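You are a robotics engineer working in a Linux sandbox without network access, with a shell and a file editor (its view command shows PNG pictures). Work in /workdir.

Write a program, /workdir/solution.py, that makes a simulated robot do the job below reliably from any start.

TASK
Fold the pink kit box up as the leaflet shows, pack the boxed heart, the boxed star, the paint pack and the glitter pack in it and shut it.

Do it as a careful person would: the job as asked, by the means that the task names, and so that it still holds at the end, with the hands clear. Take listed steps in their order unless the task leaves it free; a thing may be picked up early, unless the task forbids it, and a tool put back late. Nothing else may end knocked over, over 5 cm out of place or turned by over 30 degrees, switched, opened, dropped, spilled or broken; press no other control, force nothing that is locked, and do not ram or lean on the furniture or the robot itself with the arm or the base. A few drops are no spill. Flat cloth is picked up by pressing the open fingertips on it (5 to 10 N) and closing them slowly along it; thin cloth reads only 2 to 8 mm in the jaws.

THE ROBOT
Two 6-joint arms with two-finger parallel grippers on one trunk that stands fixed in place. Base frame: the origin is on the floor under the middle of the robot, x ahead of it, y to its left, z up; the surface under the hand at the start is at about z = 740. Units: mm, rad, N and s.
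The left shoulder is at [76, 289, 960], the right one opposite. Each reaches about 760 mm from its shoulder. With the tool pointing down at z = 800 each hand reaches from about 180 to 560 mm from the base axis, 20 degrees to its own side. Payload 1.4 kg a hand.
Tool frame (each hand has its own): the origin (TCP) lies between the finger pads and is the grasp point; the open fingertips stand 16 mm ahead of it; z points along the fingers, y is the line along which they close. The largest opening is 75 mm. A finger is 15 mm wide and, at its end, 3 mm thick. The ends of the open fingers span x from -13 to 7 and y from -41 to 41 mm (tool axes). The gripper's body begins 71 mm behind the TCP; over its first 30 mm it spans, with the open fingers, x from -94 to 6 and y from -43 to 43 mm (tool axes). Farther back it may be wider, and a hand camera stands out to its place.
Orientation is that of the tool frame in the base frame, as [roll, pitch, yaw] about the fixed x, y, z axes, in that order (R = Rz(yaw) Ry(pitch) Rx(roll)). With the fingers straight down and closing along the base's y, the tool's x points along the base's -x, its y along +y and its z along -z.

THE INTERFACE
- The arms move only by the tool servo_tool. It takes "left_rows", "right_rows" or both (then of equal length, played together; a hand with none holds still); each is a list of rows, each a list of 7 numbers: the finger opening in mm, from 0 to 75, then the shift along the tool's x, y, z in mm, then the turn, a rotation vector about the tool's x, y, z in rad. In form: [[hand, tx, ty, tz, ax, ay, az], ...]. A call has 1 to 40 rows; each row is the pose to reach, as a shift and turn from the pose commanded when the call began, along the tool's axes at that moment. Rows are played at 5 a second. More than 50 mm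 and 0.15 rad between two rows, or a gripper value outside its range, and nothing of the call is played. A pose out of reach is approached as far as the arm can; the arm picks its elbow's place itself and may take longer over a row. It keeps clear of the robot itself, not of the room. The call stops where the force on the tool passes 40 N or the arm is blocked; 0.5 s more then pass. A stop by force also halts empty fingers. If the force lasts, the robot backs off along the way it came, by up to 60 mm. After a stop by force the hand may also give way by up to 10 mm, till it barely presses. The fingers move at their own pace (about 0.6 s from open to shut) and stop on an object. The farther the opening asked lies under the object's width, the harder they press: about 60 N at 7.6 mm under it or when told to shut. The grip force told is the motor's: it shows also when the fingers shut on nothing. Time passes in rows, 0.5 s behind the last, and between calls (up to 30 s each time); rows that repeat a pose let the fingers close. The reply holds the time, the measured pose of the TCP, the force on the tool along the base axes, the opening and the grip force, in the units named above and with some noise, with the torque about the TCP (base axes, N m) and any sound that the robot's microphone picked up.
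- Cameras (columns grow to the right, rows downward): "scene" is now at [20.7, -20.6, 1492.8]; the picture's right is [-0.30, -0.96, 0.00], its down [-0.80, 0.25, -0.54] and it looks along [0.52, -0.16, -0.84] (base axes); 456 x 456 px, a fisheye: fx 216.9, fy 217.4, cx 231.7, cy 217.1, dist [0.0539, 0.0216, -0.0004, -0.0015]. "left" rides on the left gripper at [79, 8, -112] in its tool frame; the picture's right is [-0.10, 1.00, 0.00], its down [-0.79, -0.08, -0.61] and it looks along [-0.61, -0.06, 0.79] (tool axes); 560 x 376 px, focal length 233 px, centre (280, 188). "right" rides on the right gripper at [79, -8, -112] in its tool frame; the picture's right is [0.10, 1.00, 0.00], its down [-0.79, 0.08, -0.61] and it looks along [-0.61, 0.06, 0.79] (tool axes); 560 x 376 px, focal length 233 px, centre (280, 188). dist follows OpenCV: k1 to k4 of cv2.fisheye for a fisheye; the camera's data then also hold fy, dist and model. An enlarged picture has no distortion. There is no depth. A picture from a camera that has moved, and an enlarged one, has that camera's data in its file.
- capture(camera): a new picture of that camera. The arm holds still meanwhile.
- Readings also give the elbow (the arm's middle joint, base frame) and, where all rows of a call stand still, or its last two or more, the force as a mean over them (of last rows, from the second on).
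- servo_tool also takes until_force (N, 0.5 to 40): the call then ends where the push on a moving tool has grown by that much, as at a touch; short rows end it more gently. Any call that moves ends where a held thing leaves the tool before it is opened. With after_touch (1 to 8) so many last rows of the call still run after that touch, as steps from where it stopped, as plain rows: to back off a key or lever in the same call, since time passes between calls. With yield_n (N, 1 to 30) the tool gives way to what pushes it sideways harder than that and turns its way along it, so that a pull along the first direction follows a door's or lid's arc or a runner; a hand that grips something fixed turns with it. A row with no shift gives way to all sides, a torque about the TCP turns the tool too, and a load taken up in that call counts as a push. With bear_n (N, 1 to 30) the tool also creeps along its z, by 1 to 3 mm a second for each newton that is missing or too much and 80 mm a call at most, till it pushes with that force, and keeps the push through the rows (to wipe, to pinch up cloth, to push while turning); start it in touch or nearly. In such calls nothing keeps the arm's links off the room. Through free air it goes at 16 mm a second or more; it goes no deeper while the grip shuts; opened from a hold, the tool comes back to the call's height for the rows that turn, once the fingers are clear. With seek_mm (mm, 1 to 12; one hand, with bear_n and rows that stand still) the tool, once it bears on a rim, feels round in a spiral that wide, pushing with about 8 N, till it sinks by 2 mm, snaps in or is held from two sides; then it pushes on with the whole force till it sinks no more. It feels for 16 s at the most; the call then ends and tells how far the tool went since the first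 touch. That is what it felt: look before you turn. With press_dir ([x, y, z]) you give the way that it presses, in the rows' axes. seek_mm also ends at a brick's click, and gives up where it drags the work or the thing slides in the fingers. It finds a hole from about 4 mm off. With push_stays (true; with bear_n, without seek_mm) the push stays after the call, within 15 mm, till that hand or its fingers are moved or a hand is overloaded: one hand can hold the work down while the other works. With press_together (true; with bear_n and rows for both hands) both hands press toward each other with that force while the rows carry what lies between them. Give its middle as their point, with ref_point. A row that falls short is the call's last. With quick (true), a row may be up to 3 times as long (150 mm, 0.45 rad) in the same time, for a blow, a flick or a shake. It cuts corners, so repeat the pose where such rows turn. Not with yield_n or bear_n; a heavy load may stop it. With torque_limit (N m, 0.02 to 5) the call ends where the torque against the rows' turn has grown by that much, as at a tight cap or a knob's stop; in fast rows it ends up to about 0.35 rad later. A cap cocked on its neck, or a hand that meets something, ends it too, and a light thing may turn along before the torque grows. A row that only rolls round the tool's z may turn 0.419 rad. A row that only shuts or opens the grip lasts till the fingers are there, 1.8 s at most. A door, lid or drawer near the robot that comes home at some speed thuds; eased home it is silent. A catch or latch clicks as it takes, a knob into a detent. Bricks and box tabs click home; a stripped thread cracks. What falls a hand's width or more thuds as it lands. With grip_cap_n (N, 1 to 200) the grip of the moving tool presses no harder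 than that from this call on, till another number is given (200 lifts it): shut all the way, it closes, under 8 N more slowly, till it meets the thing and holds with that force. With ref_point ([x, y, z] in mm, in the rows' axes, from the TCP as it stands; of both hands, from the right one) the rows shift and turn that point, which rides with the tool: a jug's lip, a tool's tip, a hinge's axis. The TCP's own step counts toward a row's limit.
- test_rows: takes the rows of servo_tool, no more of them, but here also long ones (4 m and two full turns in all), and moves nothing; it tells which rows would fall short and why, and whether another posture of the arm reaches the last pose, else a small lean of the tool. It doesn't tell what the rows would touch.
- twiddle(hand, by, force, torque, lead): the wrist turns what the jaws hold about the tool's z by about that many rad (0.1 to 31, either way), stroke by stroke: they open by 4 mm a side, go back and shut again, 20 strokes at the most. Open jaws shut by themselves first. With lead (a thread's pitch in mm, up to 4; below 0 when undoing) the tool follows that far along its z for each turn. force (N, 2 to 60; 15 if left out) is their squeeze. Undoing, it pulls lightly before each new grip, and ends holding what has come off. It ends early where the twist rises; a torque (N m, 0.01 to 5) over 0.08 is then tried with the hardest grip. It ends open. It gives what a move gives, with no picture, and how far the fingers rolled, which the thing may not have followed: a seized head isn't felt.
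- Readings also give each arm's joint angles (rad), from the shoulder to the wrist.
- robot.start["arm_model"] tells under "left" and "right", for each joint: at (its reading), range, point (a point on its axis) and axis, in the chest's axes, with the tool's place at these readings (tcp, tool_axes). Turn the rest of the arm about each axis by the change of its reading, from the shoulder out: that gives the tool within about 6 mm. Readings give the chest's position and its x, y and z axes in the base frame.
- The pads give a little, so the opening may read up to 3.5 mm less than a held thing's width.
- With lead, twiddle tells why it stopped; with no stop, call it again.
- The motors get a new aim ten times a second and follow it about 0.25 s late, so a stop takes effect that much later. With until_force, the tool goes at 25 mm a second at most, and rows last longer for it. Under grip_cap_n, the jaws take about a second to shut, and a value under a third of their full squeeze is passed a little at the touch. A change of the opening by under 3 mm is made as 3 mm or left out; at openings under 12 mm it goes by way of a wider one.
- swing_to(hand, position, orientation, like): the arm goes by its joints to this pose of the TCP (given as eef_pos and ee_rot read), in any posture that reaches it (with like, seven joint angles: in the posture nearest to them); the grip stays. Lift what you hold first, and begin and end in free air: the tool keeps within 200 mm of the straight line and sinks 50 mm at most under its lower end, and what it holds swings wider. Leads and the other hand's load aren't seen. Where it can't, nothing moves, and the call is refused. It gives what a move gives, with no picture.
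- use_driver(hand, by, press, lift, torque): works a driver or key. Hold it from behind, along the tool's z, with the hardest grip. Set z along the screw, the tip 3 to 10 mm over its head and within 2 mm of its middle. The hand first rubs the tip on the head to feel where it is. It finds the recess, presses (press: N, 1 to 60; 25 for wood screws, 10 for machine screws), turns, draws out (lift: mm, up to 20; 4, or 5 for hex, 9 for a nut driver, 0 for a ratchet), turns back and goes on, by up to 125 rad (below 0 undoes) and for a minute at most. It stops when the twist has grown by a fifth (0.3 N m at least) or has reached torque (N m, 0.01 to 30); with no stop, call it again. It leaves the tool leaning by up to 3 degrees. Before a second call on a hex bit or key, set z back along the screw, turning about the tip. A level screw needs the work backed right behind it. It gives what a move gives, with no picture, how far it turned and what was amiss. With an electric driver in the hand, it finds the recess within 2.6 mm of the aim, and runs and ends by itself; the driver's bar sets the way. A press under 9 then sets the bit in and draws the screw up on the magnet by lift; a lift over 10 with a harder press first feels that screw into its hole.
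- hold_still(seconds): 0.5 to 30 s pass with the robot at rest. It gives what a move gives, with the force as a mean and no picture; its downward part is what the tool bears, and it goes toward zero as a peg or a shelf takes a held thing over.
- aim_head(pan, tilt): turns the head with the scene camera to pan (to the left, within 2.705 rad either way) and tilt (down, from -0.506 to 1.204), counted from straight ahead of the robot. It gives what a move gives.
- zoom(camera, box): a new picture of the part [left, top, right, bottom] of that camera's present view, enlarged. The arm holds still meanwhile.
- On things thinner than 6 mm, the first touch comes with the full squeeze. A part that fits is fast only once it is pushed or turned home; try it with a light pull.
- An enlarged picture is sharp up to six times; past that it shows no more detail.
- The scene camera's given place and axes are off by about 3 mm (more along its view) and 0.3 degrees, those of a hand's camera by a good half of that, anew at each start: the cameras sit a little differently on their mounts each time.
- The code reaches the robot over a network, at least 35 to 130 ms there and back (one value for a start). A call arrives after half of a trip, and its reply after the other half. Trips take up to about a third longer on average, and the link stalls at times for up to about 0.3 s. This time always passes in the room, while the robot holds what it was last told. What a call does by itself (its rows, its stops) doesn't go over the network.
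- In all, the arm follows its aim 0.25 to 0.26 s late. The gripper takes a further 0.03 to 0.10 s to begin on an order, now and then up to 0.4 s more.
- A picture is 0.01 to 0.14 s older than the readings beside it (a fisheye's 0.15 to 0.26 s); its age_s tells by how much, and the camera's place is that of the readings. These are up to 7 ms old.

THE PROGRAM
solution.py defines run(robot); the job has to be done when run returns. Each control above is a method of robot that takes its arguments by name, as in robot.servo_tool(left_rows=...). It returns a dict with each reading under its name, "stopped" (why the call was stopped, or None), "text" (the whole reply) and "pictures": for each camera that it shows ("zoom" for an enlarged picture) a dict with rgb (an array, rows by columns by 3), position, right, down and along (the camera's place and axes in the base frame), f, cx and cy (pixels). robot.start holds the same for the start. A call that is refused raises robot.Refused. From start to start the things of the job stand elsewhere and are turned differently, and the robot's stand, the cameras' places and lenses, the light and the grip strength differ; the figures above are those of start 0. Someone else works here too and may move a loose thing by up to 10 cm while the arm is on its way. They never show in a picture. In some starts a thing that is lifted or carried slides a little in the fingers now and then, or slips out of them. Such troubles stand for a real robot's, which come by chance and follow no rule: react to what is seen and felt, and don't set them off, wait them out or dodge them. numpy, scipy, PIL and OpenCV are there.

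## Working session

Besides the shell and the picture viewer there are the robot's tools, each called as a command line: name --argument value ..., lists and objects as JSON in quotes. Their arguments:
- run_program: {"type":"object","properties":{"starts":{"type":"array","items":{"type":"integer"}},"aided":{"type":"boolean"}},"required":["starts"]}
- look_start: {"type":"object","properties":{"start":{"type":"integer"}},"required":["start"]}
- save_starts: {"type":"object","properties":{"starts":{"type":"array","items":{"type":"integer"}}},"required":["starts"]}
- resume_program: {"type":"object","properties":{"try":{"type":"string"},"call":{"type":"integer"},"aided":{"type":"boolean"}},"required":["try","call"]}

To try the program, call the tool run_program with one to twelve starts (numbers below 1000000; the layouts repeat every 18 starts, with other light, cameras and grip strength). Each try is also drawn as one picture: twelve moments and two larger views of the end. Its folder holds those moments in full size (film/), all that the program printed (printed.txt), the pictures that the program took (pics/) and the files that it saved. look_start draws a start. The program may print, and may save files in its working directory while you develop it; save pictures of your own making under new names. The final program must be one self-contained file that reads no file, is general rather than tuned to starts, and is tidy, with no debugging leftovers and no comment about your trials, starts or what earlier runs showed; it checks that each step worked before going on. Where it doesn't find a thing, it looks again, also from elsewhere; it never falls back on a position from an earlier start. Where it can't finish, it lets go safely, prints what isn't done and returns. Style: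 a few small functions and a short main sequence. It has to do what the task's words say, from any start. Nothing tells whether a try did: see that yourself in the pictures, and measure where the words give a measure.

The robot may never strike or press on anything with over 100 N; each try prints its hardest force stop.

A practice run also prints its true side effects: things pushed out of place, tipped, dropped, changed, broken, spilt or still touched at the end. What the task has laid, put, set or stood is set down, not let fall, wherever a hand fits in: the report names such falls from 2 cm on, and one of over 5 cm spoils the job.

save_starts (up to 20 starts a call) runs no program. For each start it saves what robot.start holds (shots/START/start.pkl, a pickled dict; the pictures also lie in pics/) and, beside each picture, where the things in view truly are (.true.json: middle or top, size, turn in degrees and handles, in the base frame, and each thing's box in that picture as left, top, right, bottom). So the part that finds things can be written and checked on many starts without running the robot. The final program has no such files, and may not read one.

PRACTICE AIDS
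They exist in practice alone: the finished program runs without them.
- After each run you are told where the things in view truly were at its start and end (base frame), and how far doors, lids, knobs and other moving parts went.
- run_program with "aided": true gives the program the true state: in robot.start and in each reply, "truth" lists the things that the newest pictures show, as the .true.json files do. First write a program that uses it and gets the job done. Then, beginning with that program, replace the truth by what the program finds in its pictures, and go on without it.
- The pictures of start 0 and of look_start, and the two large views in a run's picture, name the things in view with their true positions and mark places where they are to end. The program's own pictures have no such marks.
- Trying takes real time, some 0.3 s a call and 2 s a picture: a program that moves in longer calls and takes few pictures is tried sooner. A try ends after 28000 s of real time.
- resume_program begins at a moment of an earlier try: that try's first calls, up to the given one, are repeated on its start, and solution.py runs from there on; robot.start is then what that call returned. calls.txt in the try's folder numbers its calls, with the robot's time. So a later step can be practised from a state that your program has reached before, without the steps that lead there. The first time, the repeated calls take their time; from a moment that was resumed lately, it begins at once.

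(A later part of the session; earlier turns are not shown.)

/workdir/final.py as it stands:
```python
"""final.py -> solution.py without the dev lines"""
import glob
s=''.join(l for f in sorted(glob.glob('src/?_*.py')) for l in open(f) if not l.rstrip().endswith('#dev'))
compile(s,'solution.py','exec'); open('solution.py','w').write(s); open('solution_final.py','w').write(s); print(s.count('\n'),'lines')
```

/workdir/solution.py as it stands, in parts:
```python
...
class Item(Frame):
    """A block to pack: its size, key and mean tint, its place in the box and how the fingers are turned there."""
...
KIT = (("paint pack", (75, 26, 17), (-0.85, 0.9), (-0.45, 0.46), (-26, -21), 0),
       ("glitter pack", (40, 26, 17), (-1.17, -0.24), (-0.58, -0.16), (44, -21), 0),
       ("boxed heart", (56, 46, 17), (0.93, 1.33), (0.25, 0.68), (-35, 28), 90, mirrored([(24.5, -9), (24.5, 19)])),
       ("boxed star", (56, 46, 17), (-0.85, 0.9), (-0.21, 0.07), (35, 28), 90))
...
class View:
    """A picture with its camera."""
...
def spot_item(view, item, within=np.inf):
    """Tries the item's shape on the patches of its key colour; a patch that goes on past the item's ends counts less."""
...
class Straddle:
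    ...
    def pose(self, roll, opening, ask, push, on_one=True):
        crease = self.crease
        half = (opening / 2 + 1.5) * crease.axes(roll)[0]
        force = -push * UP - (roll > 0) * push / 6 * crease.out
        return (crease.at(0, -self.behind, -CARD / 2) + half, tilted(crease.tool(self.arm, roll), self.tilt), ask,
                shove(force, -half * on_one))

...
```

```bash
cd /workdir && cat src/g_shut.py
```

```text
def lower_lid(rig, box):
    """The left hand holds a side wall down while the right one pushes the lid up and over, till the wings are in."""
    def raising(angle):
        along, normal = back.axes(max(angle, 62))
        tip = back.at(angle, back.length) - np.interp(angle, [15, 62], [14, 28]) * along - 3 * normal
        return tip, back.tool(arm, -45), 0, back.force(max(angle, 40), 1.5)

    def lowering(angle):
        return lid.at(angle, np.interp(angle, [90, 140], [85, 75]), 3), None, 0, lid.force(angle, 2.8)

    holder, arm = rig.arms
    back, lid = Crease(box, -50, 61.5, 90, 159.5), Crease(box, -50, 61.5, 90, 113.5, 47.3)
    press_on(rig, holder, box.at(-86.5, -38, 46), Crease(box, 0, -61.5, -90, 45).tool(holder, -45), 22)
    rig.go(arm, (back.at(0, 200, -110), back.tool(arm, -45), 0, FREE))
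    rig.go(arm, (back.at(0, 190, -6),), (back.at(0, 146, -6),), *map(raising, range(18, 60, 6)), step=12)
    tell(arm, box); snap(rig, box, 'a54', 520)  #dev
    rig.go(arm, *map(raising, range(60, 91, 6)), *map(lowering, range(96, 121, 6)), step=12)
    tell(arm, box); snap(rig, box, 'a120', 520)  #dev
    rig.go(arm, *map(lowering, range(126, 151, 6)), step=12)
    tell(arm, box); snap(rig, box, 'a150', 520)  #dev
    rig.go(holder, (vec(*holder.where()[0][:2], holder.aim[0][2]),), (None, None, None, FREE), (box.at(-86.5, -110, 90),))
    tell(arm, box); snap(rig, box, 'free', 520)  #dev


def tuck_flap(rig, box):
    """The left fingers straddle the flap's crease and steer its tip in, while the right ones back the box.
    Then the left hand turns upright and pushes on the lid alone, or its fingertip would be wedged in with the flap."""
    def steering(angle, bend):
        along, normal = lid.axes(angle + bend)
        on_flap, on_lid = lid.at(angle, 113.5) + 24 * along - 1.3 * normal, lid.at(angle, 88, 1.3)
        on_flap[2] = max(on_flap[2], TABLE + 49)
        across = on_lid - on_flap
        lean = np.degrees(np.arcsin(unit(across)[2]))
        force = np.clip((bend - 53) / 10, 0, 4) * normal + np.interp(angle, [163, 168], [1, 4]) * lid.axes(angle)[1]
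        return (on_flap + on_lid) / 2, front.tool(arm, -max(lean, 5)), np.linalg.norm(across), shove(force)

    def closing(angle):
        return lid.at(angle, 88, 1.3) + 18 * front.out, front.tool(arm, 0), 34, shove(-3 * UP)

    arm, backing = rig.arms
    lid, front = Crease(box, 30, 61.5, 90, 113.5, 47.3), Crease(box, 30, -61.5, -90, 45)
    tip, R, opening, _ = steering(148, 55)
    rig.go(arm, (tip + box.R @ vec(0, -50, 35), R, opening, FREE), (tip + 15 * UP,))
    trim = rig.track(arm, (tip + 8 * UP,), (tip + 3 * UP,), steering(149, 56))
    tell(arm, box); snap(rig, box, 'taken')  #dev
    foot = box.at(30, 65, 0)
    rig.go(backing, (backing.aim[0] + box.R @ vec(0, 25, 20), None, 0, FREE), (box.at(30, 100, 60), lid.tool(backing, -17)),
           (foot + box.R @ vec(0, 8, 10),))
    rig.go(backing, (foot + 4 * UP,), (foot,), (None, None, None, shove(-20 * UP)), step=5)
    tell(backing, box); snap(rig, box, 'backed')  #dev
    trim = rig.track(arm, steering(150, 70), steering(150, 85), steering(151, 100), trim=trim)
    for bend in (130, 145, 158):
        way = ((152, bend - 15), (153, bend), (156, bend), (159, bend), (162, bend), (165, bend - 5), (168, bend - 15))
        keep = trim; trim = rig.track(arm, *[steering(*w) for w in way[:4]], trim=trim); tell(arm, box); snap(rig, box, 'a159'); way = way[4:]  #dev
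        rig.track(arm, *[steering(*w) for w in way], trim=trim)
        tell(arm, box); snap(rig, box, 'a171'); trim = keep  #dev
        if arm.where()[0][2] < TABLE + 66:
            break
    else:
        raise Failed("the flap does not get past the front wall")
    rig.go(arm, closing(168), step=8); tell(arm, box); snap(rig, box, 'upright', cam='left')  #dev
    rig.track(arm, *map(closing, (168, 173, 177, 180, 181)))
    tell(arm, box); snap(rig, box, 'a181', cam='left')  #dev
    rig.wait(20)
    rig.lift_off(backing)
    tip = arm.where()[0]
    rig.go(arm, (tip, None, None, FREE), (tip + 8 * UP,), step=2)
    rig.go(arm, (tip + 80 * UP,), step=10)
```

```bash
cd /workdir && python3 final.py && cp -r src src_v10 && cp solution.py solution_v10.py && diff solution_v9.py solution_v10.py; awk 'length>125' solution.py; cat > t65.py <<'EOF'
import json,numpy as np,importlib.util
from PIL import Image
spec=importlib.util.spec_from_file_location('s','solution.py'); s=importlib.util.module_from_spec(spec); spec.loader.exec_module(s)
def load(run,n):
    d=json.load(open(f'runs/{run}/pics/{n}.json')); d['rgb']=np.array(Image.open(f'runs/{run}/pics/{n}.png').convert('RGB')); return d
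for n in ('116_left','131_left','140_left','159_left'):
    it=s.Item(*s.KIT[3]); it.pose.update(x=634,y=302)
    print(n,s.spot_item(s.View(load('065_start1028',n),s.BEFORE_FINGERS),it,130),it.pose)
for n in ('128_zoom','138_zoom'):
    it=s.Item(*s.KIT[3]); it.pose.update(x=634,y=302)
    print(n,s.spot_item(s.View(load('065_start1028',n)),it,25),it.pose)
for n in ('010_left','025_left','005_scene'): print(s.View(load('065_start1028',n),s.BEFORE_FINGERS).tint.shape)
EOF
python3 t65.py
```

```text
1336 lines
416a417
> BEFORE_FINGERS = np.s_[:150, 140:420]
420c421
<     """A picture with its camera."""
---
>     """A picture with its camera. Tints are taken relative to the wood in the part that shows the table."""
422c423
<     def __init__(self, picture):
---
>     def __init__(self, picture, table=np.s_[:]):
432c433,434
<         self.tint -= np.median(self.tint[self.pink <= max(-0.14, np.percentile(self.pink, 3))], 0)
---
>         wood = self.pink[table] <= max(-0.14, np.percentile(self.pink[table], 3))
>         self.tint -= np.median(self.tint[table][wood], 0)
451c453
<         """How far each pixel's tint, taken relative to the wood's, lies from this one."""
---
>         """How far each pixel's tint lies from this one."""
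649c651
<     view = View(rig.robot.capture(camera=arm.side)["pictures"][arm.side])
---
>     view = View(rig.robot.capture(camera=arm.side)["pictures"][arm.side], BEFORE_FINGERS)
1024c1026,1027
<         rig.go(arm, (*hold.over(item, 110), min(75, hold.width + 30), FREE), hold.over(item, 55))
---
>         approach = (*hold.over(item, 110), min(75, hold.width + 30), FREE), hold.over(item, 55)
>         rig.go(arm, *approach)
1026c1029,1032
<             raise Failed(f"the {item.name} is gone")
---
>             rig.park()
>             if not spot_item(overhead(rig, item.origin, 300), item, 25):
>                 raise Failed(f"the {item.name} is gone")
>             rig.go(arm, *approach)
116_left True {'x': np.float64(580.1894424346395), 'y': np.float64(243.53103663973968), 'yaw': -28}
131_left True {'x': np.float64(634.2473636275033), 'y': np.float64(302.3973476824842), 'yaw': -27.0}
140_left True {'x': np.float64(633.7204902124885), 'y': np.float64(302.4030519849141), 'yaw': -27.0}
159_left True {'x': np.float64(635.5557672841202), 'y': np.float64(302.9845766718357), 'yaw': -26.5}
128_zoom True {'x': np.float64(629.3196724888861), 'y': np.float64(303.5714545705832), 'yaw': 150}
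138_zoom True {'x': np.float64(630.8473831416835), 'y': np.float64(303.4426034454983), 'yaw': 153.0}
(376, 560, 2)
(376, 560, 2)
(456, 456, 2)
```

run_program --starts '[1028,1035,1036,1038,1039,1040,1041,1042,1043,1044,1045,1046]'

```text
start 1028: the program ran to its end; ended at 1296 s after 515 calls; force stops 0; side effects: none; picture: runs/066_start1028/film.png
truly, at the start (base frame, mm): pink kit box middle [438.0, -60.0, 741.0], turned -93.0 degrees; boxed heart middle [400.0, 140.0, 748.0], turned 15.0 degrees; pink kit box inside top [439.0, -60.0, 743.0], turned -93.0 degrees; boxed star middle [581.0, 243.0, 748.0], turned -26.0 degrees; paint pack middle [323.0, -294.0, 748.0], turned 126.0 degrees; glitter pack middle [513.0, -271.0, 748.0], turned 54.0 degrees; pink kit box left front ear middle [357.0, 54.0, 741.0], turned to -0.0 degrees (shut 90.0, open 0.0); pink kit box left side middle [444.0, 49.0, 741.0], turned to 0.0 degrees (shut 90.0, open 0.0); pink kit box inner wall middle [302.0, -52.0, 741.0], turned to 0.0 degrees (shut 90.0, open 0.0); pink kit box wall top middle [328.0, -53.0, 741.0], turned to -0.0 degrees (shut 90.0, open 0.0); pink kit box front wall middle [353.0, -55.0, 741.0], turned to -0.0 degrees (shut 90.0, open 0.0); pink kit box right front ear middle [345.0, -163.0, 741.0], turned to -0.0 degrees (shut 90.0, open 0.0); pink kit box left back ear middle [528.0, 44.0, 741.0], turned to 0.0 degrees (shut 90.0, open 0.0); pink kit box right side middle [431.0, -169.0, 741.0], turned to 0.0 degrees (shut 90.0, open 0.0); pink kit box back wall middle [522.0, -65.0, 741.0], turned to -0.0 degrees (shut 90.0, open 0.0); pink kit box left lid wing middle [609.0, 29.0, 741.0], turned to 0.0 degrees (shut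 90.0, open 0.0)
truly, at the end (base frame, mm): pink kit box middle [357.0, 2.0, 741.0], turned 177.0 degrees; pink kit box inside top [357.0, 0.0, 743.0], turned 177.0 degrees; boxed star middle [321.0, -21.0, 751.0], turned 178.0 degrees; pink kit box wall top middle [359.0, 60.0, 787.0], turned to 89.3 degrees (shut 90.0, open 0.0); pink kit box front wall middle [360.0, 64.0, 764.0], turned to 89.3 degrees (shut 90.0, open 0.0); pink kit box back wall middle [354.0, -61.0, 764.0], turned to 87.2 degrees (shut 90.0, open 0.0); pink kit box inner wall middle [359.0, 56.0, 764.0], turned to 89.8 degrees (shut 90.0, open 0.0); pink kit box lid flap middle [359.0, 52.0, 769.0], turned to 86.9 degrees (shut 90.0, open 0.0); pink kit box lid middle [356.0, -5.0, 787.0], turned to 92.6 degrees (shut 90.0, open 0.0); pink kit box right side middle [270.0, 6.0, 764.0], turned to 89.6 degrees (shut 90.0, open 0.0); pink kit box right lid wing middle [276.0, 1.0, 770.0], turned to 94.8 degrees (shut 90.0, open 0.0); pink kit box left lid wing middle [437.0, -6.0, 770.0], turned to 95.6 degrees (shut 90.0, open 0.0); end wall middle [338.0, -730.0, 762.0], turned -87.0 degrees; pink kit box left side middle [443.0, -2.0, 764.0], turned to 89.1 degrees (shut 90.0, open 0.0)
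truly, parts that move: pink kit box left front ear turns from 90 (shut) to 0 (open) degrees: -0 at the start, -4.5 to 144 on the way, 89.6 at the end; pink kit box left side turns from 90 (shut) to 0 (open) degrees: 0 at the start, 0 to 136.6 on the way, 89.1 at the end; pink kit box inner wall turns from 90 (shut) to 0 (open) degrees: 0 at the start, 0 to 107.5 on the way, 89.8 at the end; pink kit box wall top turns from 90 (shut) to 0 (open) degrees: -0 at the start, -0.2 to 97.3 on the way, 89.3 at the end; pink kit box front wall turns from 90 (shut) to 0 (open) degrees: -0 at the start, -2.4 to 94.5 on the way, 89.3 at the end; pink kit box right front ear turns from 90 (shut) to 0 (open) degrees: -0 at the start, -0 to 144.4 on the way, 89.6 at the end; pink kit box left back ear turns from 90 (shut) to 0 (open) degrees: 0 at the start, -4.5 to 144.2 on the way, 89.3 at the end; pink kit box right side turns from 90 (shut) to 0 (open) degrees: 0 at the start, 0 to 130.3 on the way, 89.6 at the end
Trouble while locking the front wall: the ears are in the inner wall's way.
The box is folded, packed and shut.

start 1035: the program ran to its end; ended at 1191 s after 461 calls; force stops 0; side effects: none; picture: runs/066_start1035/film.png
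truly, at the start (base frame, mm): pink kit box middle [346.0, -91.0, 741.0], turned -84.0 degrees; boxed heart middle [474.0, 109.0, 748.0], turned -154.0 degrees; pink kit box inside top [348.0, -91.0, 743.0], turned -84.0 degrees; boxed star middle [569.0, 127.0, 748.0], turned -19.0 degrees; paint pack middle [273.0, -337.0, 748.0], turned -90.0 degrees; glitter pack middle [379.0, -300.0, 748.0], turned 113.0 degrees; pink kit box right front ear middle [270.0, -208.0, 741.0], turned to -0.0 degrees (shut 90.0, open 0.0); pink kit box front wall middle [262.0, -100.0, 741.0], turned to -0.0 degrees (shut 90.0, open 0.0); pink kit box right side middle [357.0, -200.0, 741.0], turned to 0.0 degrees (shut 90.0, open 0.0); pink kit box wall top middle [236.0, -102.0, 741.0], turned to -0.0 degrees (shut 90.0, open 0.0); pink kit box inner wall middle [211.0, -105.0, 741.0], turned to -0.0 degrees (shut 90.0, open 0.0); pink kit box right back ear middle [440.0, -192.0, 741.0], turned to 0.0 degrees (shut 90.0, open 0.0); pink kit box back wall middle [430.0, -83.0, 741.0], turned to -0.0 degrees (shut 90.0, open 0.0); pink kit box left front ear middle [249.0, 9.0, 741.0], turned to -0.0 degrees (shut 90.0, open 0.0); pink kit box left side middle [335.0, 17.0, 741.0], turned to 0.0 degrees (shut 90.0, open 0.0); pink kit box left back ear middle [419.0, 25.0, 741.0], turned to 0.0 degrees (shut 90.0, open 0.0)
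truly, at the end (base frame, mm): pink kit box middle [364.0, 5.0, 741.0], turned 177.0 degrees; pink kit box inside top [364.0, 3.0, 743.0], turned 177.0 degrees; boxed star middle [328.0, -18.0, 751.0], turned 178.0 degrees; pink kit box wall top middle [366.0, 63.0, 787.0], turned to 89.2 degrees (shut 90.0, open 0.0); pink kit box front wall middle [367.0, 67.0, 764.0], turned to 89.3 degrees (shut 90.0, open 0.0); pink kit box back wall middle [361.0, -58.0, 764.0], turned to 87.3 degrees (shut 90.0, open 0.0); pink kit box inner wall middle [366.0, 59.0, 764.0], turned to 89.9 degrees (shut 90.0, open 0.0); pink kit box lid flap middle [366.0, 55.0, 767.0], turned to 86.1 degrees (shut 90.0, open 0.0); pink kit box lid middle [363.0, -2.0, 786.0], turned to 93.4 degrees (shut 90.0, open 0.0); pink kit box right side middle [277.0, 9.0, 764.0], turned to 90.1 degrees (shut 90.0, open 0.0); pink kit box right lid wing middle [283.0, 4.0, 769.0], turned to 95.2 degrees (shut 90.0, open 0.0); pink kit box left lid wing middle [444.0, -4.0, 769.0], turned to 96.4 degrees (shut 90.0, open 0.0); pink kit box left side middle [450.0, 1.0, 764.0], turned to 89.3 degrees (shut 90.0, open 0.0); end wall middle [288.0, -730.0, 762.0], turned -87.0 degrees
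truly, parts that move: pink kit box right front ear turns from 90 (shut) to 0 (open) degrees: -0 at the start, -1 to 144.2 on the way, 89.6 at the end; pink kit box front wall turns from 90 (shut) to 0 (open) degrees: -0 at the start, -0.5 to 90.8 on the way, 89.3 at the end; pink kit box right side turns from 90 (shut) to 0 (open) degrees: 0 at the start, 0 to 134.7 on the way, 90.1 at the end; pink kit box wall top turns from 90 (shut) to 0 (open) degrees: -0 at the start, -0.3 to 95.2 on the way, 89.2 at the end; pink kit box inner wall turns from 90 (shut) to 0 (open) degrees: -0 at the start, -0 to 108.5 on the way, 89.9 at the end; pink kit box right back ear turns from 90 (shut) to 0 (open) degrees: 0 at the start, -0.9 to 144.2 on the way, 89.4 at the end; pink kit box back wall turns from 90 (shut) to 0 (open) degrees: -0 at the start, -2.6 to 90.6 on the way, 87.3 at the end; pink kit box left front ear turns from 90 (shut) to 0 (open) degrees: -0 at the start, -5.3 to 144.8 on the way, 89.6 at the end
The box is folded, packed and shut.

start 1036: the program ran to its end; ended at 1207 s after 484 calls; force stops 1, the hardest at 40 N; side effects: none; picture: runs/066_start1036/film.png
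truly, at the start (base frame, mm): pink kit box middle [293.0, 33.0, 741.0], turned -98.0 degrees; boxed heart middle [428.0, 360.0, 748.0], turned -68.0 degrees; pink kit box inside top [295.0, 32.0, 743.0], turned -98.0 degrees; boxed star middle [472.0, 227.0, 748.0], turned 19.0 degrees; paint pack middle [313.0, -188.0, 748.0], turned 40.0 degrees; glitter pack middle [545.0, -152.0, 748.0], turned 94.0 degrees; pink kit box right back ear middle [362.0, -86.0, 741.0], turned to 0.0 degrees (shut 90.0, open 0.0); pink kit box right side middle [279.0, -76.0, 741.0], turned to 0.0 degrees (shut 90.0, open 0.0); pink kit box right lid wing middle [445.0, -87.0, 741.0], turned to 0.0 degrees (shut 90.0, open 0.0); pink kit box right front ear middle [193.0, -64.0, 741.0], turned to -0.0 degrees (shut 90.0, open 0.0); pink kit box back wall middle [377.0, 22.0, 741.0], turned to -0.0 degrees (shut 90.0, open 0.0); pink kit box left side middle [308.0, 141.0, 741.0], turned to 0.0 degrees (shut 90.0, open 0.0); pink kit box left front ear middle [222.0, 152.0, 741.0], turned to -0.0 degrees (shut 90.0, open 0.0); pink kit box lid middle [455.0, 11.0, 741.0], turned to -0.0 degrees (shut 90.0, open 0.0); pink kit box left back ear middle [391.0, 130.0, 741.0], turned to 0.0 degrees (shut 90.0, open 0.0); pink kit box front wall middle [210.0, 44.0, 741.0], turned to -0.0 degrees (shut 90.0, open 0.0)
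truly, at the end (base frame, mm): pink kit box middle [382.0, -9.0, 741.0], turned 178.0 degrees; pink kit box inside top [382.0, -10.0, 743.0], turned 178.0 degrees; boxed star middle [345.0, -33.0, 751.0], turned 178.0 degrees; end wall middle [308.0, -630.0, 762.0], turned -93.0 degrees; end wall middle [238.0, -630.0, 762.0], turned -87.0 degrees; long wall middle [388.0, -615.0, 762.0], turned -92.0 degrees; pink kit box wall top middle [384.0, 50.0, 787.0], turned to 89.3 degrees (shut 90.0, open 0.0); pink kit box back wall middle [380.0, -71.0, 764.0], turned to 87.3 degrees (shut 90.0, open 0.0); pink kit box front wall middle [384.0, 53.0, 764.0], turned to 89.3 degrees (shut 90.0, open 0.0); long wall middle [458.0, -615.0, 762.0], turned -88.0 degrees; pink kit box inner wall middle [384.0, 46.0, 764.0], turned to 89.8 degrees (shut 90.0, open 0.0); pink kit box lid flap middle [384.0, 42.0, 766.0], turned to 85.6 degrees (shut 90.0, open 0.0); pink kit box lid middle [382.0, -16.0, 785.0], turned to 94.0 degrees (shut 90.0, open 0.0); pink kit box right lid wing middle [302.0, -11.0, 769.0], turned to 98.4 degrees (shut 90.0, open 0.0); pink kit box right side middle [295.0, -6.0, 764.0], turned to 89.6 degrees (shut 90.0, open 0.0); pink kit box left lid wing middle [462.0, -16.0, 769.0], turned to 96.6 degrees (shut 90.0, open 0.0)
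truly, parts that move: pink kit box right back ear turns from 90 (shut) to 0 (open) degrees: 0 at the start, -3.1 to 144 on the way, 89.4 at the end; pink kit box right side turns from 90 (shut) to 0 (open) degrees: 0 at the start, 0 to 135.9 on the way, 89.6 at the end; pink kit box right lid wing turns from 90 (shut) to 0 (open) degrees: 0 at the start, 0 to 164.7 on the way, 98.4 at the end; pink kit box right front ear turns from 90 (shut) to 0 (open) degrees: -0 at the start, -3.1 to 144.4 on the way, 89.6 at the end; pink kit box back wall turns from 90 (shut) to 0 (open) degrees: -0 at the start, -2.6 to 90.6 on the way, 87.3 at the end; pink kit box left side turns from 90 (shut) to 0 (open) degrees: 0 at the start, 0 to 138.1 on the way, 89.3 at the end; pink kit box left front ear turns from 90 (shut) to 0 (open) degrees: -0 at the start, -7.6 to 144.4 on the way, 89.6 at the end; pink kit box lid turns from 90 (shut) to 0 (open) degrees: -0 at the start, -0.4 to 94 on the way, 94 at the end
Trouble while folding the side: a move was stopped: stopped in row 22 (right hand): the force on the tool passed its limit at 40 N (the readings are from after the stop); the commanded pose is now the measured one.
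The box is folded, packed and shut.

start 1038: the program ran to its end; ended at 1141 s after 467 calls; force stops 1, the hardest at 40 N; side effects: none; picture: runs/066_start1038/film.png
truly, at the start (base frame, mm): pink kit box middle [466.0, 39.0, 741.0], turned -89.0 degrees; boxed heart middle [454.0, 389.0, 748.0], turned 141.0 degrees; pink kit box inside top [468.0, 39.0, 743.0], turned -89.0 degrees; boxed star middle [502.0, 263.0, 748.0], turned 70.0 degrees; paint pack middle [328.0, -167.0, 748.0], turned -64.0 degrees; glitter pack middle [511.0, -140.0, 748.0], turned -8.0 degrees; pink kit box inner wall middle [331.0, 37.0, 741.0], turned to 0.0 degrees (shut 90.0, open 0.0); pink kit box right front ear middle [381.0, -71.0, 741.0], turned to -0.0 degrees (shut 90.0, open 0.0); pink kit box wall top middle [356.0, 37.0, 741.0], turned to -0.0 degrees (shut 90.0, open 0.0); pink kit box front wall middle [382.0, 38.0, 741.0], turned to -0.0 degrees (shut 90.0, open 0.0); pink kit box right side middle [468.0, -70.0, 741.0], turned to 0.0 degrees (shut 90.0, open 0.0); pink kit box left front ear middle [378.0, 147.0, 741.0], turned to -0.0 degrees (shut 90.0, open 0.0); pink kit box left side middle [465.0, 148.0, 741.0], turned to 0.0 degrees (shut 90.0, open 0.0); pink kit box right back ear middle [551.0, -69.0, 741.0], turned to 0.0 degrees (shut 90.0, open 0.0); pink kit box back wall middle [551.0, 40.0, 741.0], turned to -0.0 degrees (shut 90.0, open 0.0); pink kit box left back ear middle [548.0, 149.0, 741.0], turned to 0.0 degrees (shut 90.0, open 0.0)
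truly, at the end (base frame, mm): pink kit box middle [369.0, -11.0, 741.0], turned 176.0 degrees; pink kit box inside top [369.0, -13.0, 743.0], turned 176.0 degrees; boxed star middle [331.0, -34.0, 751.0], turned -3.0 degrees; end wall middle [338.0, -580.0, 762.0], turned -87.0 degrees; end wall middle [408.0, -580.0, 762.0], turned -93.0 degrees; pink kit box back wall middle [364.0, -74.0, 764.0], turned to 87.4 degrees (shut 90.0, open 0.0); pink kit box wall top middle [373.0, 47.0, 787.0], turned to 89.0 degrees (shut 90.0, open 0.0); long wall middle [488.0, -565.0, 762.0], turned -92.0 degrees; pink kit box front wall middle [373.0, 50.0, 764.0], turned to 89.3 degrees (shut 90.0, open 0.0); pink kit box inner wall middle [373.0, 43.0, 764.0], turned to 90.1 degrees (shut 90.0, open 0.0); pink kit box lid flap middle [372.0, 39.0, 764.0], turned to 84.6 degrees (shut 90.0, open 0.0); pink kit box lid middle [368.0, -18.0, 784.0], turned to 95.0 degrees (shut 90.0, open 0.0); pink kit box right lid wing middle [289.0, -11.0, 768.0], turned to 96.8 degrees (shut 90.0, open 0.0); pink kit box right side middle [282.0, -5.0, 764.0], turned to 90.0 degrees (shut 90.0, open 0.0); long wall middle [558.0, -565.0, 762.0], turned -88.0 degrees; pink kit box left lid wing middle [449.0, -22.0, 768.0], turned to 93.8 degrees (shut 90.0, open 0.0)
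truly, parts that move: pink kit box inner wall turns from 90 (shut) to 0 (open) degrees: 0 at the start, 0 to 108.3 on the way, 90.1 at the end; pink kit box right front ear turns from 90 (shut) to 0 (open) degrees: -0 at the start, -1.2 to 144.9 on the way, 89.6 at the end; pink kit box wall top turns from 90 (shut) to 0 (open) degrees: -0 at the start, -0.2 to 94 on the way, 89 at the end; pink kit box front wall turns from 90 (shut) to 0 (open) degrees: -0 at the start, -3.3 to 90.8 on the way, 89.3 at the end; pink kit box right side turns from 90 (shut) to 0 (open) degrees: 0 at the start, 0 to 134.8 on the way, 90 at the end; pink kit box left front ear turns from 90 (shut) to 0 (open) degrees: -0 at the start, -9.4 to 144.3 on the way, 89.6 at the end; pink kit box left side turns from 90 (shut) to 0 (open) degrees: 0 at the start, 0 to 138.9 on the way, 89.2 at the end; pink kit box right back ear turns from 90 (shut) to 0 (open) degrees: 0 at the start, -1.2 to 144 on the way, 89.4 at the end
Trouble while folding the side: a move was stopped: stopped in row 21 (left hand): the force on the tool passed its limit at 40 N (the readings are from after the stop); the commanded pose is now the measured one.
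The box is folded, packed and shut.

start 1039: the program ran to its end; ended at 1251 s after 491 calls; force stops 1, the hardest at 40 N; side effects: none; picture: runs/066_start1039/film.png
truly, at the start (base frame, mm): pink kit box middle [391.0, 108.0, 741.0], turned 120.0 degrees; boxed heart middle [399.0, 367.0, 748.0], turned -130.0 degrees; pink kit box inside top [390.0, 107.0, 743.0], turned 120.0 degrees; boxed star middle [584.0, 266.0, 748.0], turned -146.0 degrees; paint pack middle [283.0, -165.0, 748.0], turned -56.0 degrees; glitter pack middle [544.0, -48.0, 748.0], turned 168.0 degrees; pink kit box left lid wing middle [296.0, -60.0, 741.0], turned to 0.0 degrees (shut 90.0, open 0.0); pink kit box lid middle [249.0, 27.0, 741.0], turned to -0.0 degrees (shut 90.0, open 0.0); pink kit box lid flap middle [185.0, -10.0, 741.0], turned to 0.0 degrees (shut 90.0, open 0.0); pink kit box left back ear middle [373.0, -28.0, 741.0], turned to 0.0 degrees (shut 90.0, open 0.0); pink kit box back wall middle [318.0, 66.0, 741.0], turned to -0.0 degrees (shut 90.0, open 0.0); pink kit box right lid wing middle [198.0, 111.0, 741.0], turned to 0.0 degrees (shut 90.0, open 0.0); pink kit box left side middle [445.0, 13.0, 741.0], turned to -0.0 degrees (shut 90.0, open 0.0); pink kit box right back ear middle [265.0, 161.0, 741.0], turned to 0.0 degrees (shut 90.0, open 0.0); pink kit box right side middle [337.0, 203.0, 741.0], turned to 0.0 degrees (shut 90.0, open 0.0); pink kit box left front ear middle [521.0, 57.0, 741.0], turned to -0.0 degrees (shut 90.0, open 0.0)
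truly, at the end (base frame, mm): pink kit box middle [377.0, -2.0, 741.0], turned 178.0 degrees; pink kit box inside top [377.0, -4.0, 743.0], turned 178.0 degrees; boxed star middle [342.0, -26.0, 751.0], turned -1.0 degrees; end wall middle [288.0, -580.0, 762.0], turned -87.0 degrees; end wall middle [358.0, -580.0, 762.0], turned -93.0 degrees; long wall middle [438.0, -565.0, 762.0], turned -92.0 degrees; pink kit box wall top middle [379.0, 57.0, 787.0], turned to 90.0 degrees (shut 90.0, open 0.0); pink kit box back wall middle [375.0, -64.0, 764.0], turned to 87.4 degrees (shut 90.0, open 0.0); pink kit box front wall middle [379.0, 60.0, 764.0], turned to 89.3 degrees (shut 90.0, open 0.0); long wall middle [508.0, -565.0, 762.0], turned -88.0 degrees; pink kit box inner wall middle [378.0, 53.0, 764.0], turned to 89.1 degrees (shut 90.0, open 0.0); pink kit box lid flap middle [378.0, 48.0, 765.0], turned to 85.0 degrees (shut 90.0, open 0.0); pink kit box lid middle [376.0, -9.0, 785.0], turned to 94.6 degrees (shut 90.0, open 0.0); pink kit box right lid wing middle [297.0, -4.0, 768.0], turned to 97.2 degrees (shut 90.0, open 0.0); pink kit box right side middle [290.0, 1.0, 764.0], turned to 89.7 degrees (shut 90.0, open 0.0); pink kit box left lid wing middle [457.0, -9.0, 768.0], turned to 95.6 degrees (shut 90.0, open 0.0)
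truly, parts that move: pink kit box left lid wing turns from 90 (shut) to 0 (open) degrees: 0 at the start, 0 to 160 on the way, 95.6 at the end; pink kit box lid turns from 90 (shut) to 0 (open) degrees: -0 at the start, -0.3 to 94.6 on the way, 94.6 at the end; pink kit box lid flap turns from 90 (shut) to 0 (open) degrees: 0 at the start, 0 to 116.5 on the way, 85 at the end; pink kit box left back ear turns from 90 (shut) to 0 (open) degrees: 0 at the start, -0.2 to 145 on the way, 89.4 at the end; pink kit box back wall turns from 90 (shut) to 0 (open) degrees: -0 at the start, -0.8 to 90.6 on the way, 87.4 at the end; pink kit box right lid wing turns from 90 (shut) to 0 (open) degrees: 0 at the start, 0 to 162.7 on the way, 97.2 at the end; pink kit box left side turns from 90 (shut) to 0 (open) degrees: -0 at the start, -0 to 133.2 on the way, 89.2 at the end; pink kit box right back ear turns from 90 (shut) to 0 (open) degrees: 0 at the start, -13.2 to 143.1 on the way, 89.4 at the end
The box is folded, packed and shut.

start 1040: the program ran to its end; ended at 1245 s after 487 calls; force stops 0; side effects: none; picture: runs/066_start1040/film.png
truly, at the start (base frame, mm): pink kit box middle [401.0, 88.0, 741.0], turned 73.0 degrees; boxed heart middle [306.0, 333.0, 748.0], turned 177.0 degrees; pink kit box inside top [400.0, 88.0, 743.0], turned 73.0 degrees; boxed star middle [457.0, 259.0, 748.0], turned -15.0 degrees; paint pack middle [361.0, -163.0, 748.0], turned -4.0 degrees; glitter pack middle [506.0, -153.0, 748.0], turned 10.0 degrees; pink kit box left side middle [369.0, -17.0, 741.0], turned to 0.0 degrees (shut 90.0, open 0.0); pink kit box left back ear middle [289.0, 8.0, 741.0], turned to 0.0 degrees (shut 90.0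, open 0.0); pink kit box left front ear middle [452.0, -42.0, 741.0], turned to -0.0 degrees (shut 90.0, open 0.0); pink kit box left lid wing middle [214.0, 42.0, 741.0], turned to 0.0 degrees (shut 90.0, open 0.0); pink kit box lid middle [245.0, 136.0, 741.0], turned to -0.0 degrees (shut 90.0, open 0.0); pink kit box right lid wing middle [272.0, 230.0, 741.0], turned to 0.0 degrees (shut 90.0, open 0.0); pink kit box back wall middle [321.0, 112.0, 741.0], turned to -0.0 degrees (shut 90.0, open 0.0); pink kit box right back ear middle [353.0, 216.0, 741.0], turned to 0.0 degrees (shut 90.0, open 0.0); pink kit box lid flap middle [174.0, 157.0, 741.0], turned to 0.0 degrees (shut 90.0, open 0.0); pink kit box right side middle [433.0, 192.0, 741.0], turned to 0.0 degrees (shut 90.0, open 0.0)
truly, at the end (base frame, mm): pink kit box middle [381.0, -10.0, 741.0], turned 177.0 degrees; pink kit box inside top [381.0, -12.0, 743.0], turned 177.0 degrees; boxed star middle [344.0, -34.0, 751.0], turned 178.0 degrees; end wall middle [308.0, -580.0, 762.0], turned -93.0 degrees; end wall middle [238.0, -580.0, 762.0], turned -87.0 degrees; long wall middle [388.0, -565.0, 762.0], turned -92.0 degrees; long wall middle [458.0, -565.0, 762.0], turned -88.0 degrees; pink kit box back wall middle [377.0, -73.0, 764.0], turned to 87.3 degrees (shut 90.0, open 0.0); pink kit box wall top middle [384.0, 48.0, 787.0], turned to 88.4 degrees (shut 90.0, open 0.0); pink kit box front wall middle [384.0, 51.0, 764.0], turned to 89.3 degrees (shut 90.0, open 0.0); pink kit box inner wall middle [384.0, 44.0, 765.0], turned to 90.7 degrees (shut 90.0, open 0.0); pink kit box lid flap middle [383.0, 40.0, 767.0], turned to 86.0 degrees (shut 90.0, open 0.0); pink kit box lid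 middle [380.0, -17.0, 786.0], turned to 93.5 degrees (shut 90.0, open 0.0); pink kit box right lid wing middle [301.0, -11.0, 769.0], turned to 97.8 degrees (shut 90.0, open 0.0); pink kit box right side middle [294.0, -6.0, 764.0], turned to 89.4 degrees (shut 90.0, open 0.0); pink kit box left lid wing middle [461.0, -19.0, 769.0], turned to 95.5 degrees (shut 90.0, open 0.0)
truly, parts that move: pink kit box left side turns from 90 (shut) to 0 (open) degrees: 0 at the start, 0 to 138.6 on the way, 89.3 at the end; pink kit box left back ear turns from 90 (shut) to 0 (open) degrees: 0 at the start, -8.6 to 144.4 on the way, 89.3 at the end; pink kit box left front ear turns from 90 (shut) to 0 (open) degrees: -0 at the start, -8.6 to 144 on the way, 89.6 at the end; pink kit box left lid wing turns from 90 (shut) to 0 (open) degrees: 0 at the start, 0 to 159.7 on the way, 95.5 at the end; pink kit box lid turns from 90 (shut) to 0 (open) degrees: -0 at the start, -0.1 to 93.5 on the way, 93.5 at the end; pink kit box right lid wing turns from 90 (shut) to 0 (open) degrees: 0 at the start, 0 to 163.8 on the way, 97.8 at the end; pink kit box back wall turns from 90 (shut) to 0 (open) degrees: -0 at the start, -1.4 to 90.6 on the way, 87.3 at the end; pink kit box right back ear turns from 90 (shut) to 0 (open) degrees: 0 at the start, -2.6 to 144.5 on the way, 89.4 at the end
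The box is folded, packed and shut.

start 1041: the program ran to its end; ended at 1208 s after 469 calls; force stops 0; side effects: none; picture: runs/066_start1041/film.png
truly, at the start (base frame, mm): pink kit box middle [451.0, 178.0, 741.0], turned -69.0 degrees; boxed heart middle [317.0, 328.0, 748.0], turned 168.0 degrees; pink kit box inside top [453.0, 179.0, 743.0], turned -69.0 degrees; boxed star middle [529.0, 428.0, 748.0], turned 49.0 degrees; paint pack middle [322.0, -116.0, 748.0], turned -161.0 degrees; glitter pack middle [491.0, -28.0, 748.0], turned 86.0 degrees; pink kit box inner wall middle [325.0, 129.0, 741.0], turned to 0.0 degrees (shut 90.0, open 0.0); pink kit box right front ear middle [410.0, 45.0, 741.0], turned to -0.0 degrees (shut 90.0, open 0.0); pink kit box wall top middle [349.0, 138.0, 741.0], turned to -0.0 degrees (shut 90.0, open 0.0); pink kit box front wall middle [373.0, 147.0, 741.0], turned to -0.0 degrees (shut 90.0, open 0.0); pink kit box left front ear middle [331.0, 248.0, 741.0], turned to -0.0 degrees (shut 90.0, open 0.0); pink kit box right side middle [491.0, 76.0, 741.0], turned to 0.0 degrees (shut 90.0, open 0.0); pink kit box left side middle [412.0, 280.0, 741.0], turned to 0.0 degrees (shut 90.0, open 0.0); pink kit box left back ear middle [490.0, 310.0, 741.0], turned to 0.0 degrees (shut 90.0, open 0.0); pink kit box right back ear middle [569.0, 107.0, 741.0], turned to 0.0 degrees (shut 90.0, open 0.0); pink kit box back wall middle [530.0, 209.0, 741.0], turned to -0.0 degrees (shut 90.0, open 0.0)
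truly, at the end (base frame, mm): pink kit box middle [358.0, 6.0, 741.0], turned 179.0 degrees; pink kit box inside top [358.0, 4.0, 743.0], turned 179.0 degrees; boxed star middle [324.0, -22.0, 751.0], turned -1.0 degrees; end wall middle [338.0, -530.0, 762.0], turned -87.0 degrees; end wall middle [408.0, -530.0, 762.0], turned -93.0 degrees; long wall middle [488.0, -515.0, 762.0], turned -92.0 degrees; pink kit box wall top middle [359.0, 65.0, 787.0], turned to 89.9 degrees (shut 90.0, open 0.0); pink kit box front wall middle [359.0, 68.0, 764.0], turned to 89.3 degrees (shut 90.0, open 0.0); pink kit box right back ear middle [296.0, -52.0, 764.0], turned to 89.4 degrees (shut 90.0, open 0.0); pink kit box inner wall middle [359.0, 61.0, 764.0], turned to 89.2 degrees (shut 90.0, open 0.0); pink kit box back wall middle [358.0, -57.0, 764.0], turned to 87.3 degrees (shut 90.0, open 0.0); pink kit box lid flap middle [359.0, 56.0, 767.0], turned to 86.0 degrees (shut 90.0, open 0.0); long wall middle [558.0, -515.0, 762.0], turned -88.0 degrees; pink kit box right side middle [272.0, 7.0, 764.0], turned to 89.7 degrees (shut 90.0, open 0.0); pink kit box lid middle [358.0, -1.0, 786.0], turned to 93.6 degrees (shut 90.0, open 0.0); pink kit box right lid wing middle [278.0, 2.0, 769.0], turned to 95.5 degrees (shut 90.0, open 0.0)
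truly, parts that move: pink kit box inner wall turns from 90 (shut) to 0 (open) degrees: 0 at the start, 0 to 109.7 on the way, 89.2 at the end; pink kit box right front ear turns from 90 (shut) to 0 (open) degrees: -0 at the start, -5.1 to 144.7 on the way, 89.6 at the end; pink kit box wall top turns from 90 (shut) to 0 (open) degrees: -0 at the start, -0.1 to 96.5 on the way, 89.9 at the end; pink kit box front wall turns from 90 (shut) to 0 (open) degrees: -0 at the start, -2.4 to 90.7 on the way, 89.3 at the end; pink kit box left front ear turns from 90 (shut) to 0 (open) degrees: -0 at the start, -6.1 to 143.9 on the way, 89.6 at the end; pink kit box right side turns from 90 (shut) to 0 (open) degrees: 0 at the start, 0 to 136.9 on the way, 89.7 at the end; pink kit box left side turns from 90 (shut) to 0 (open) degrees: 0 at the start, 0 to 137.4 on the way, 89.2 at the end; pink kit box left back ear turns from 90 (shut) to 0 (open) degrees: 0 at the start, -6.1 to 144.5 on the way, 89.3 at the end
The box is folded, packed and shut.

start 1042: the program ran to its end; ended at 1278 s after 507 calls; force stops 0; side effects: none; picture: runs/066_start1042/film.png
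truly, at the start (base frame, mm): pink kit box middle [409.0, 42.0, 741.0], turned -105.0 degrees; boxed heart middle [553.0, 237.0, 748.0], turned -28.0 degrees; pink kit box inside top [410.0, 42.0, 743.0], turned -105.0 degrees; boxed star middle [434.0, 252.0, 748.0], turned 8.0 degrees; paint pack middle [598.0, -223.0, 748.0], turned 0.0 degrees; glitter pack middle [496.0, -169.0, 748.0], turned -29.0 degrees; pink kit box left front ear middle [353.0, 170.0, 741.0], turned to -0.0 degrees (shut 90.0, open 0.0); pink kit box right front ear middle [297.0, -41.0, 741.0], turned to -0.0 degrees (shut 90.0, open 0.0); pink kit box right side middle [380.0, -63.0, 741.0], turned to 0.0 degrees (shut 90.0, open 0.0); pink kit box inner wall middle [278.0, 77.0, 741.0], turned to -0.0 degrees (shut 90.0, open 0.0); pink kit box wall top middle [302.0, 71.0, 741.0], turned to -0.0 degrees (shut 90.0, open 0.0); pink kit box front wall middle [327.0, 64.0, 741.0], turned to -0.0 degrees (shut 90.0, open 0.0); pink kit box left side middle [437.0, 148.0, 741.0], turned to 0.0 degrees (shut 90.0, open 0.0); pink kit box right back ear middle [461.0, -85.0, 741.0], turned to 0.0 degrees (shut 90.0, open 0.0); pink kit box right lid wing middle [543.0, -96.0, 741.0], turned to 0.0 degrees (shut 90.0, open 0.0); pink kit box left back ear middle [518.0, 126.0, 741.0], turned to 0.0 degrees (shut 90.0, open 0.0)
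truly, at the end (base frame, mm): pink kit box middle [383.0, 0.0, 741.0], turned 178.0 degrees; pink kit box inside top [383.0, -1.0, 743.0], turned 178.0 degrees; boxed star middle [348.0, -23.0, 751.0], turned 178.0 degrees; end wall middle [338.0, -630.0, 762.0], turned -87.0 degrees; pink kit box wall top middle [385.0, 59.0, 787.0], turned to 89.2 degrees (shut 90.0, open 0.0); pink kit box back wall middle [381.0, -62.0, 764.0], turned to 87.3 degrees (shut 90.0, open 0.0); pink kit box front wall middle [385.0, 62.0, 764.0], turned to 89.3 degrees (shut 90.0, open 0.0); end wall middle [408.0, -630.0, 762.0], turned -93.0 degrees; pink kit box inner wall middle [385.0, 55.0, 764.0], turned to 89.9 degrees (shut 90.0, open 0.0); pink kit box lid flap middle [385.0, 51.0, 767.0], turned to 86.1 degrees (shut 90.0, open 0.0); long wall middle [488.0, -615.0, 762.0], turned -92.0 degrees; pink kit box lid middle [383.0, -7.0, 786.0], turned to 93.5 degrees (shut 90.0, open 0.0); pink kit box right lid wing middle [303.0, -1.0, 769.0], turned to 96.6 degrees (shut 90.0, open 0.0); pink kit box right side middle [296.0, 4.0, 764.0], turned to 89.7 degrees (shut 90.0, open 0.0); pink kit box left lid wing middle [463.0, -7.0, 769.0], turned to 94.9 degrees (shut 90.0, open 0.0); long wall middle [558.0, -615.0, 762.0], turned -88.0 degrees
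truly, parts that move: pink kit box left front ear turns from 90 (shut) to 0 (open) degrees: -0 at the start, -8.8 to 144 on the way, 89.6 at the end; pink kit box right front ear turns from 90 (shut) to 0 (open) degrees: -0 at the start, -11.5 to 144.4 on the way, 89.6 at the end; pink kit box right side turns from 90 (shut) to 0 (open) degrees: 0 at the start, 0 to 139.9 on the way, 89.7 at the end; pink kit box inner wall turns from 90 (shut) to 0 (open) degrees: -0 at the start, -0 to 109 on the way, 89.9 at the end; pink kit box wall top turns from 90 (shut) to 0 (open) degrees: -0 at the start, -0.3 to 96.7 on the way, 89.2 at the end; pink kit box front wall turns from 90 (shut) to 0 (open) degrees: -0 at the start, -2.6 to 90.6 on the way, 89.3 at the end; pink kit box left side turns from 90 (shut) to 0 (open) degrees: 0 at the start, 0 to 138.7 on the way, 89.2 at the end; pink kit box right back ear turns from 90 (shut) to 0 (open) degrees: 0 at the start, -11.5 to 144.5 on the way, 89.4 at the end
Trouble while moving the glitter pack aside: the item is not in the fingers.
The box is folded, packed and shut.

start 1043: the program ran to its end; ended at 1302 s after 517 calls; force stops 3, the hardest at 40 N; side effects: none; picture: runs/066_start1043/film.png
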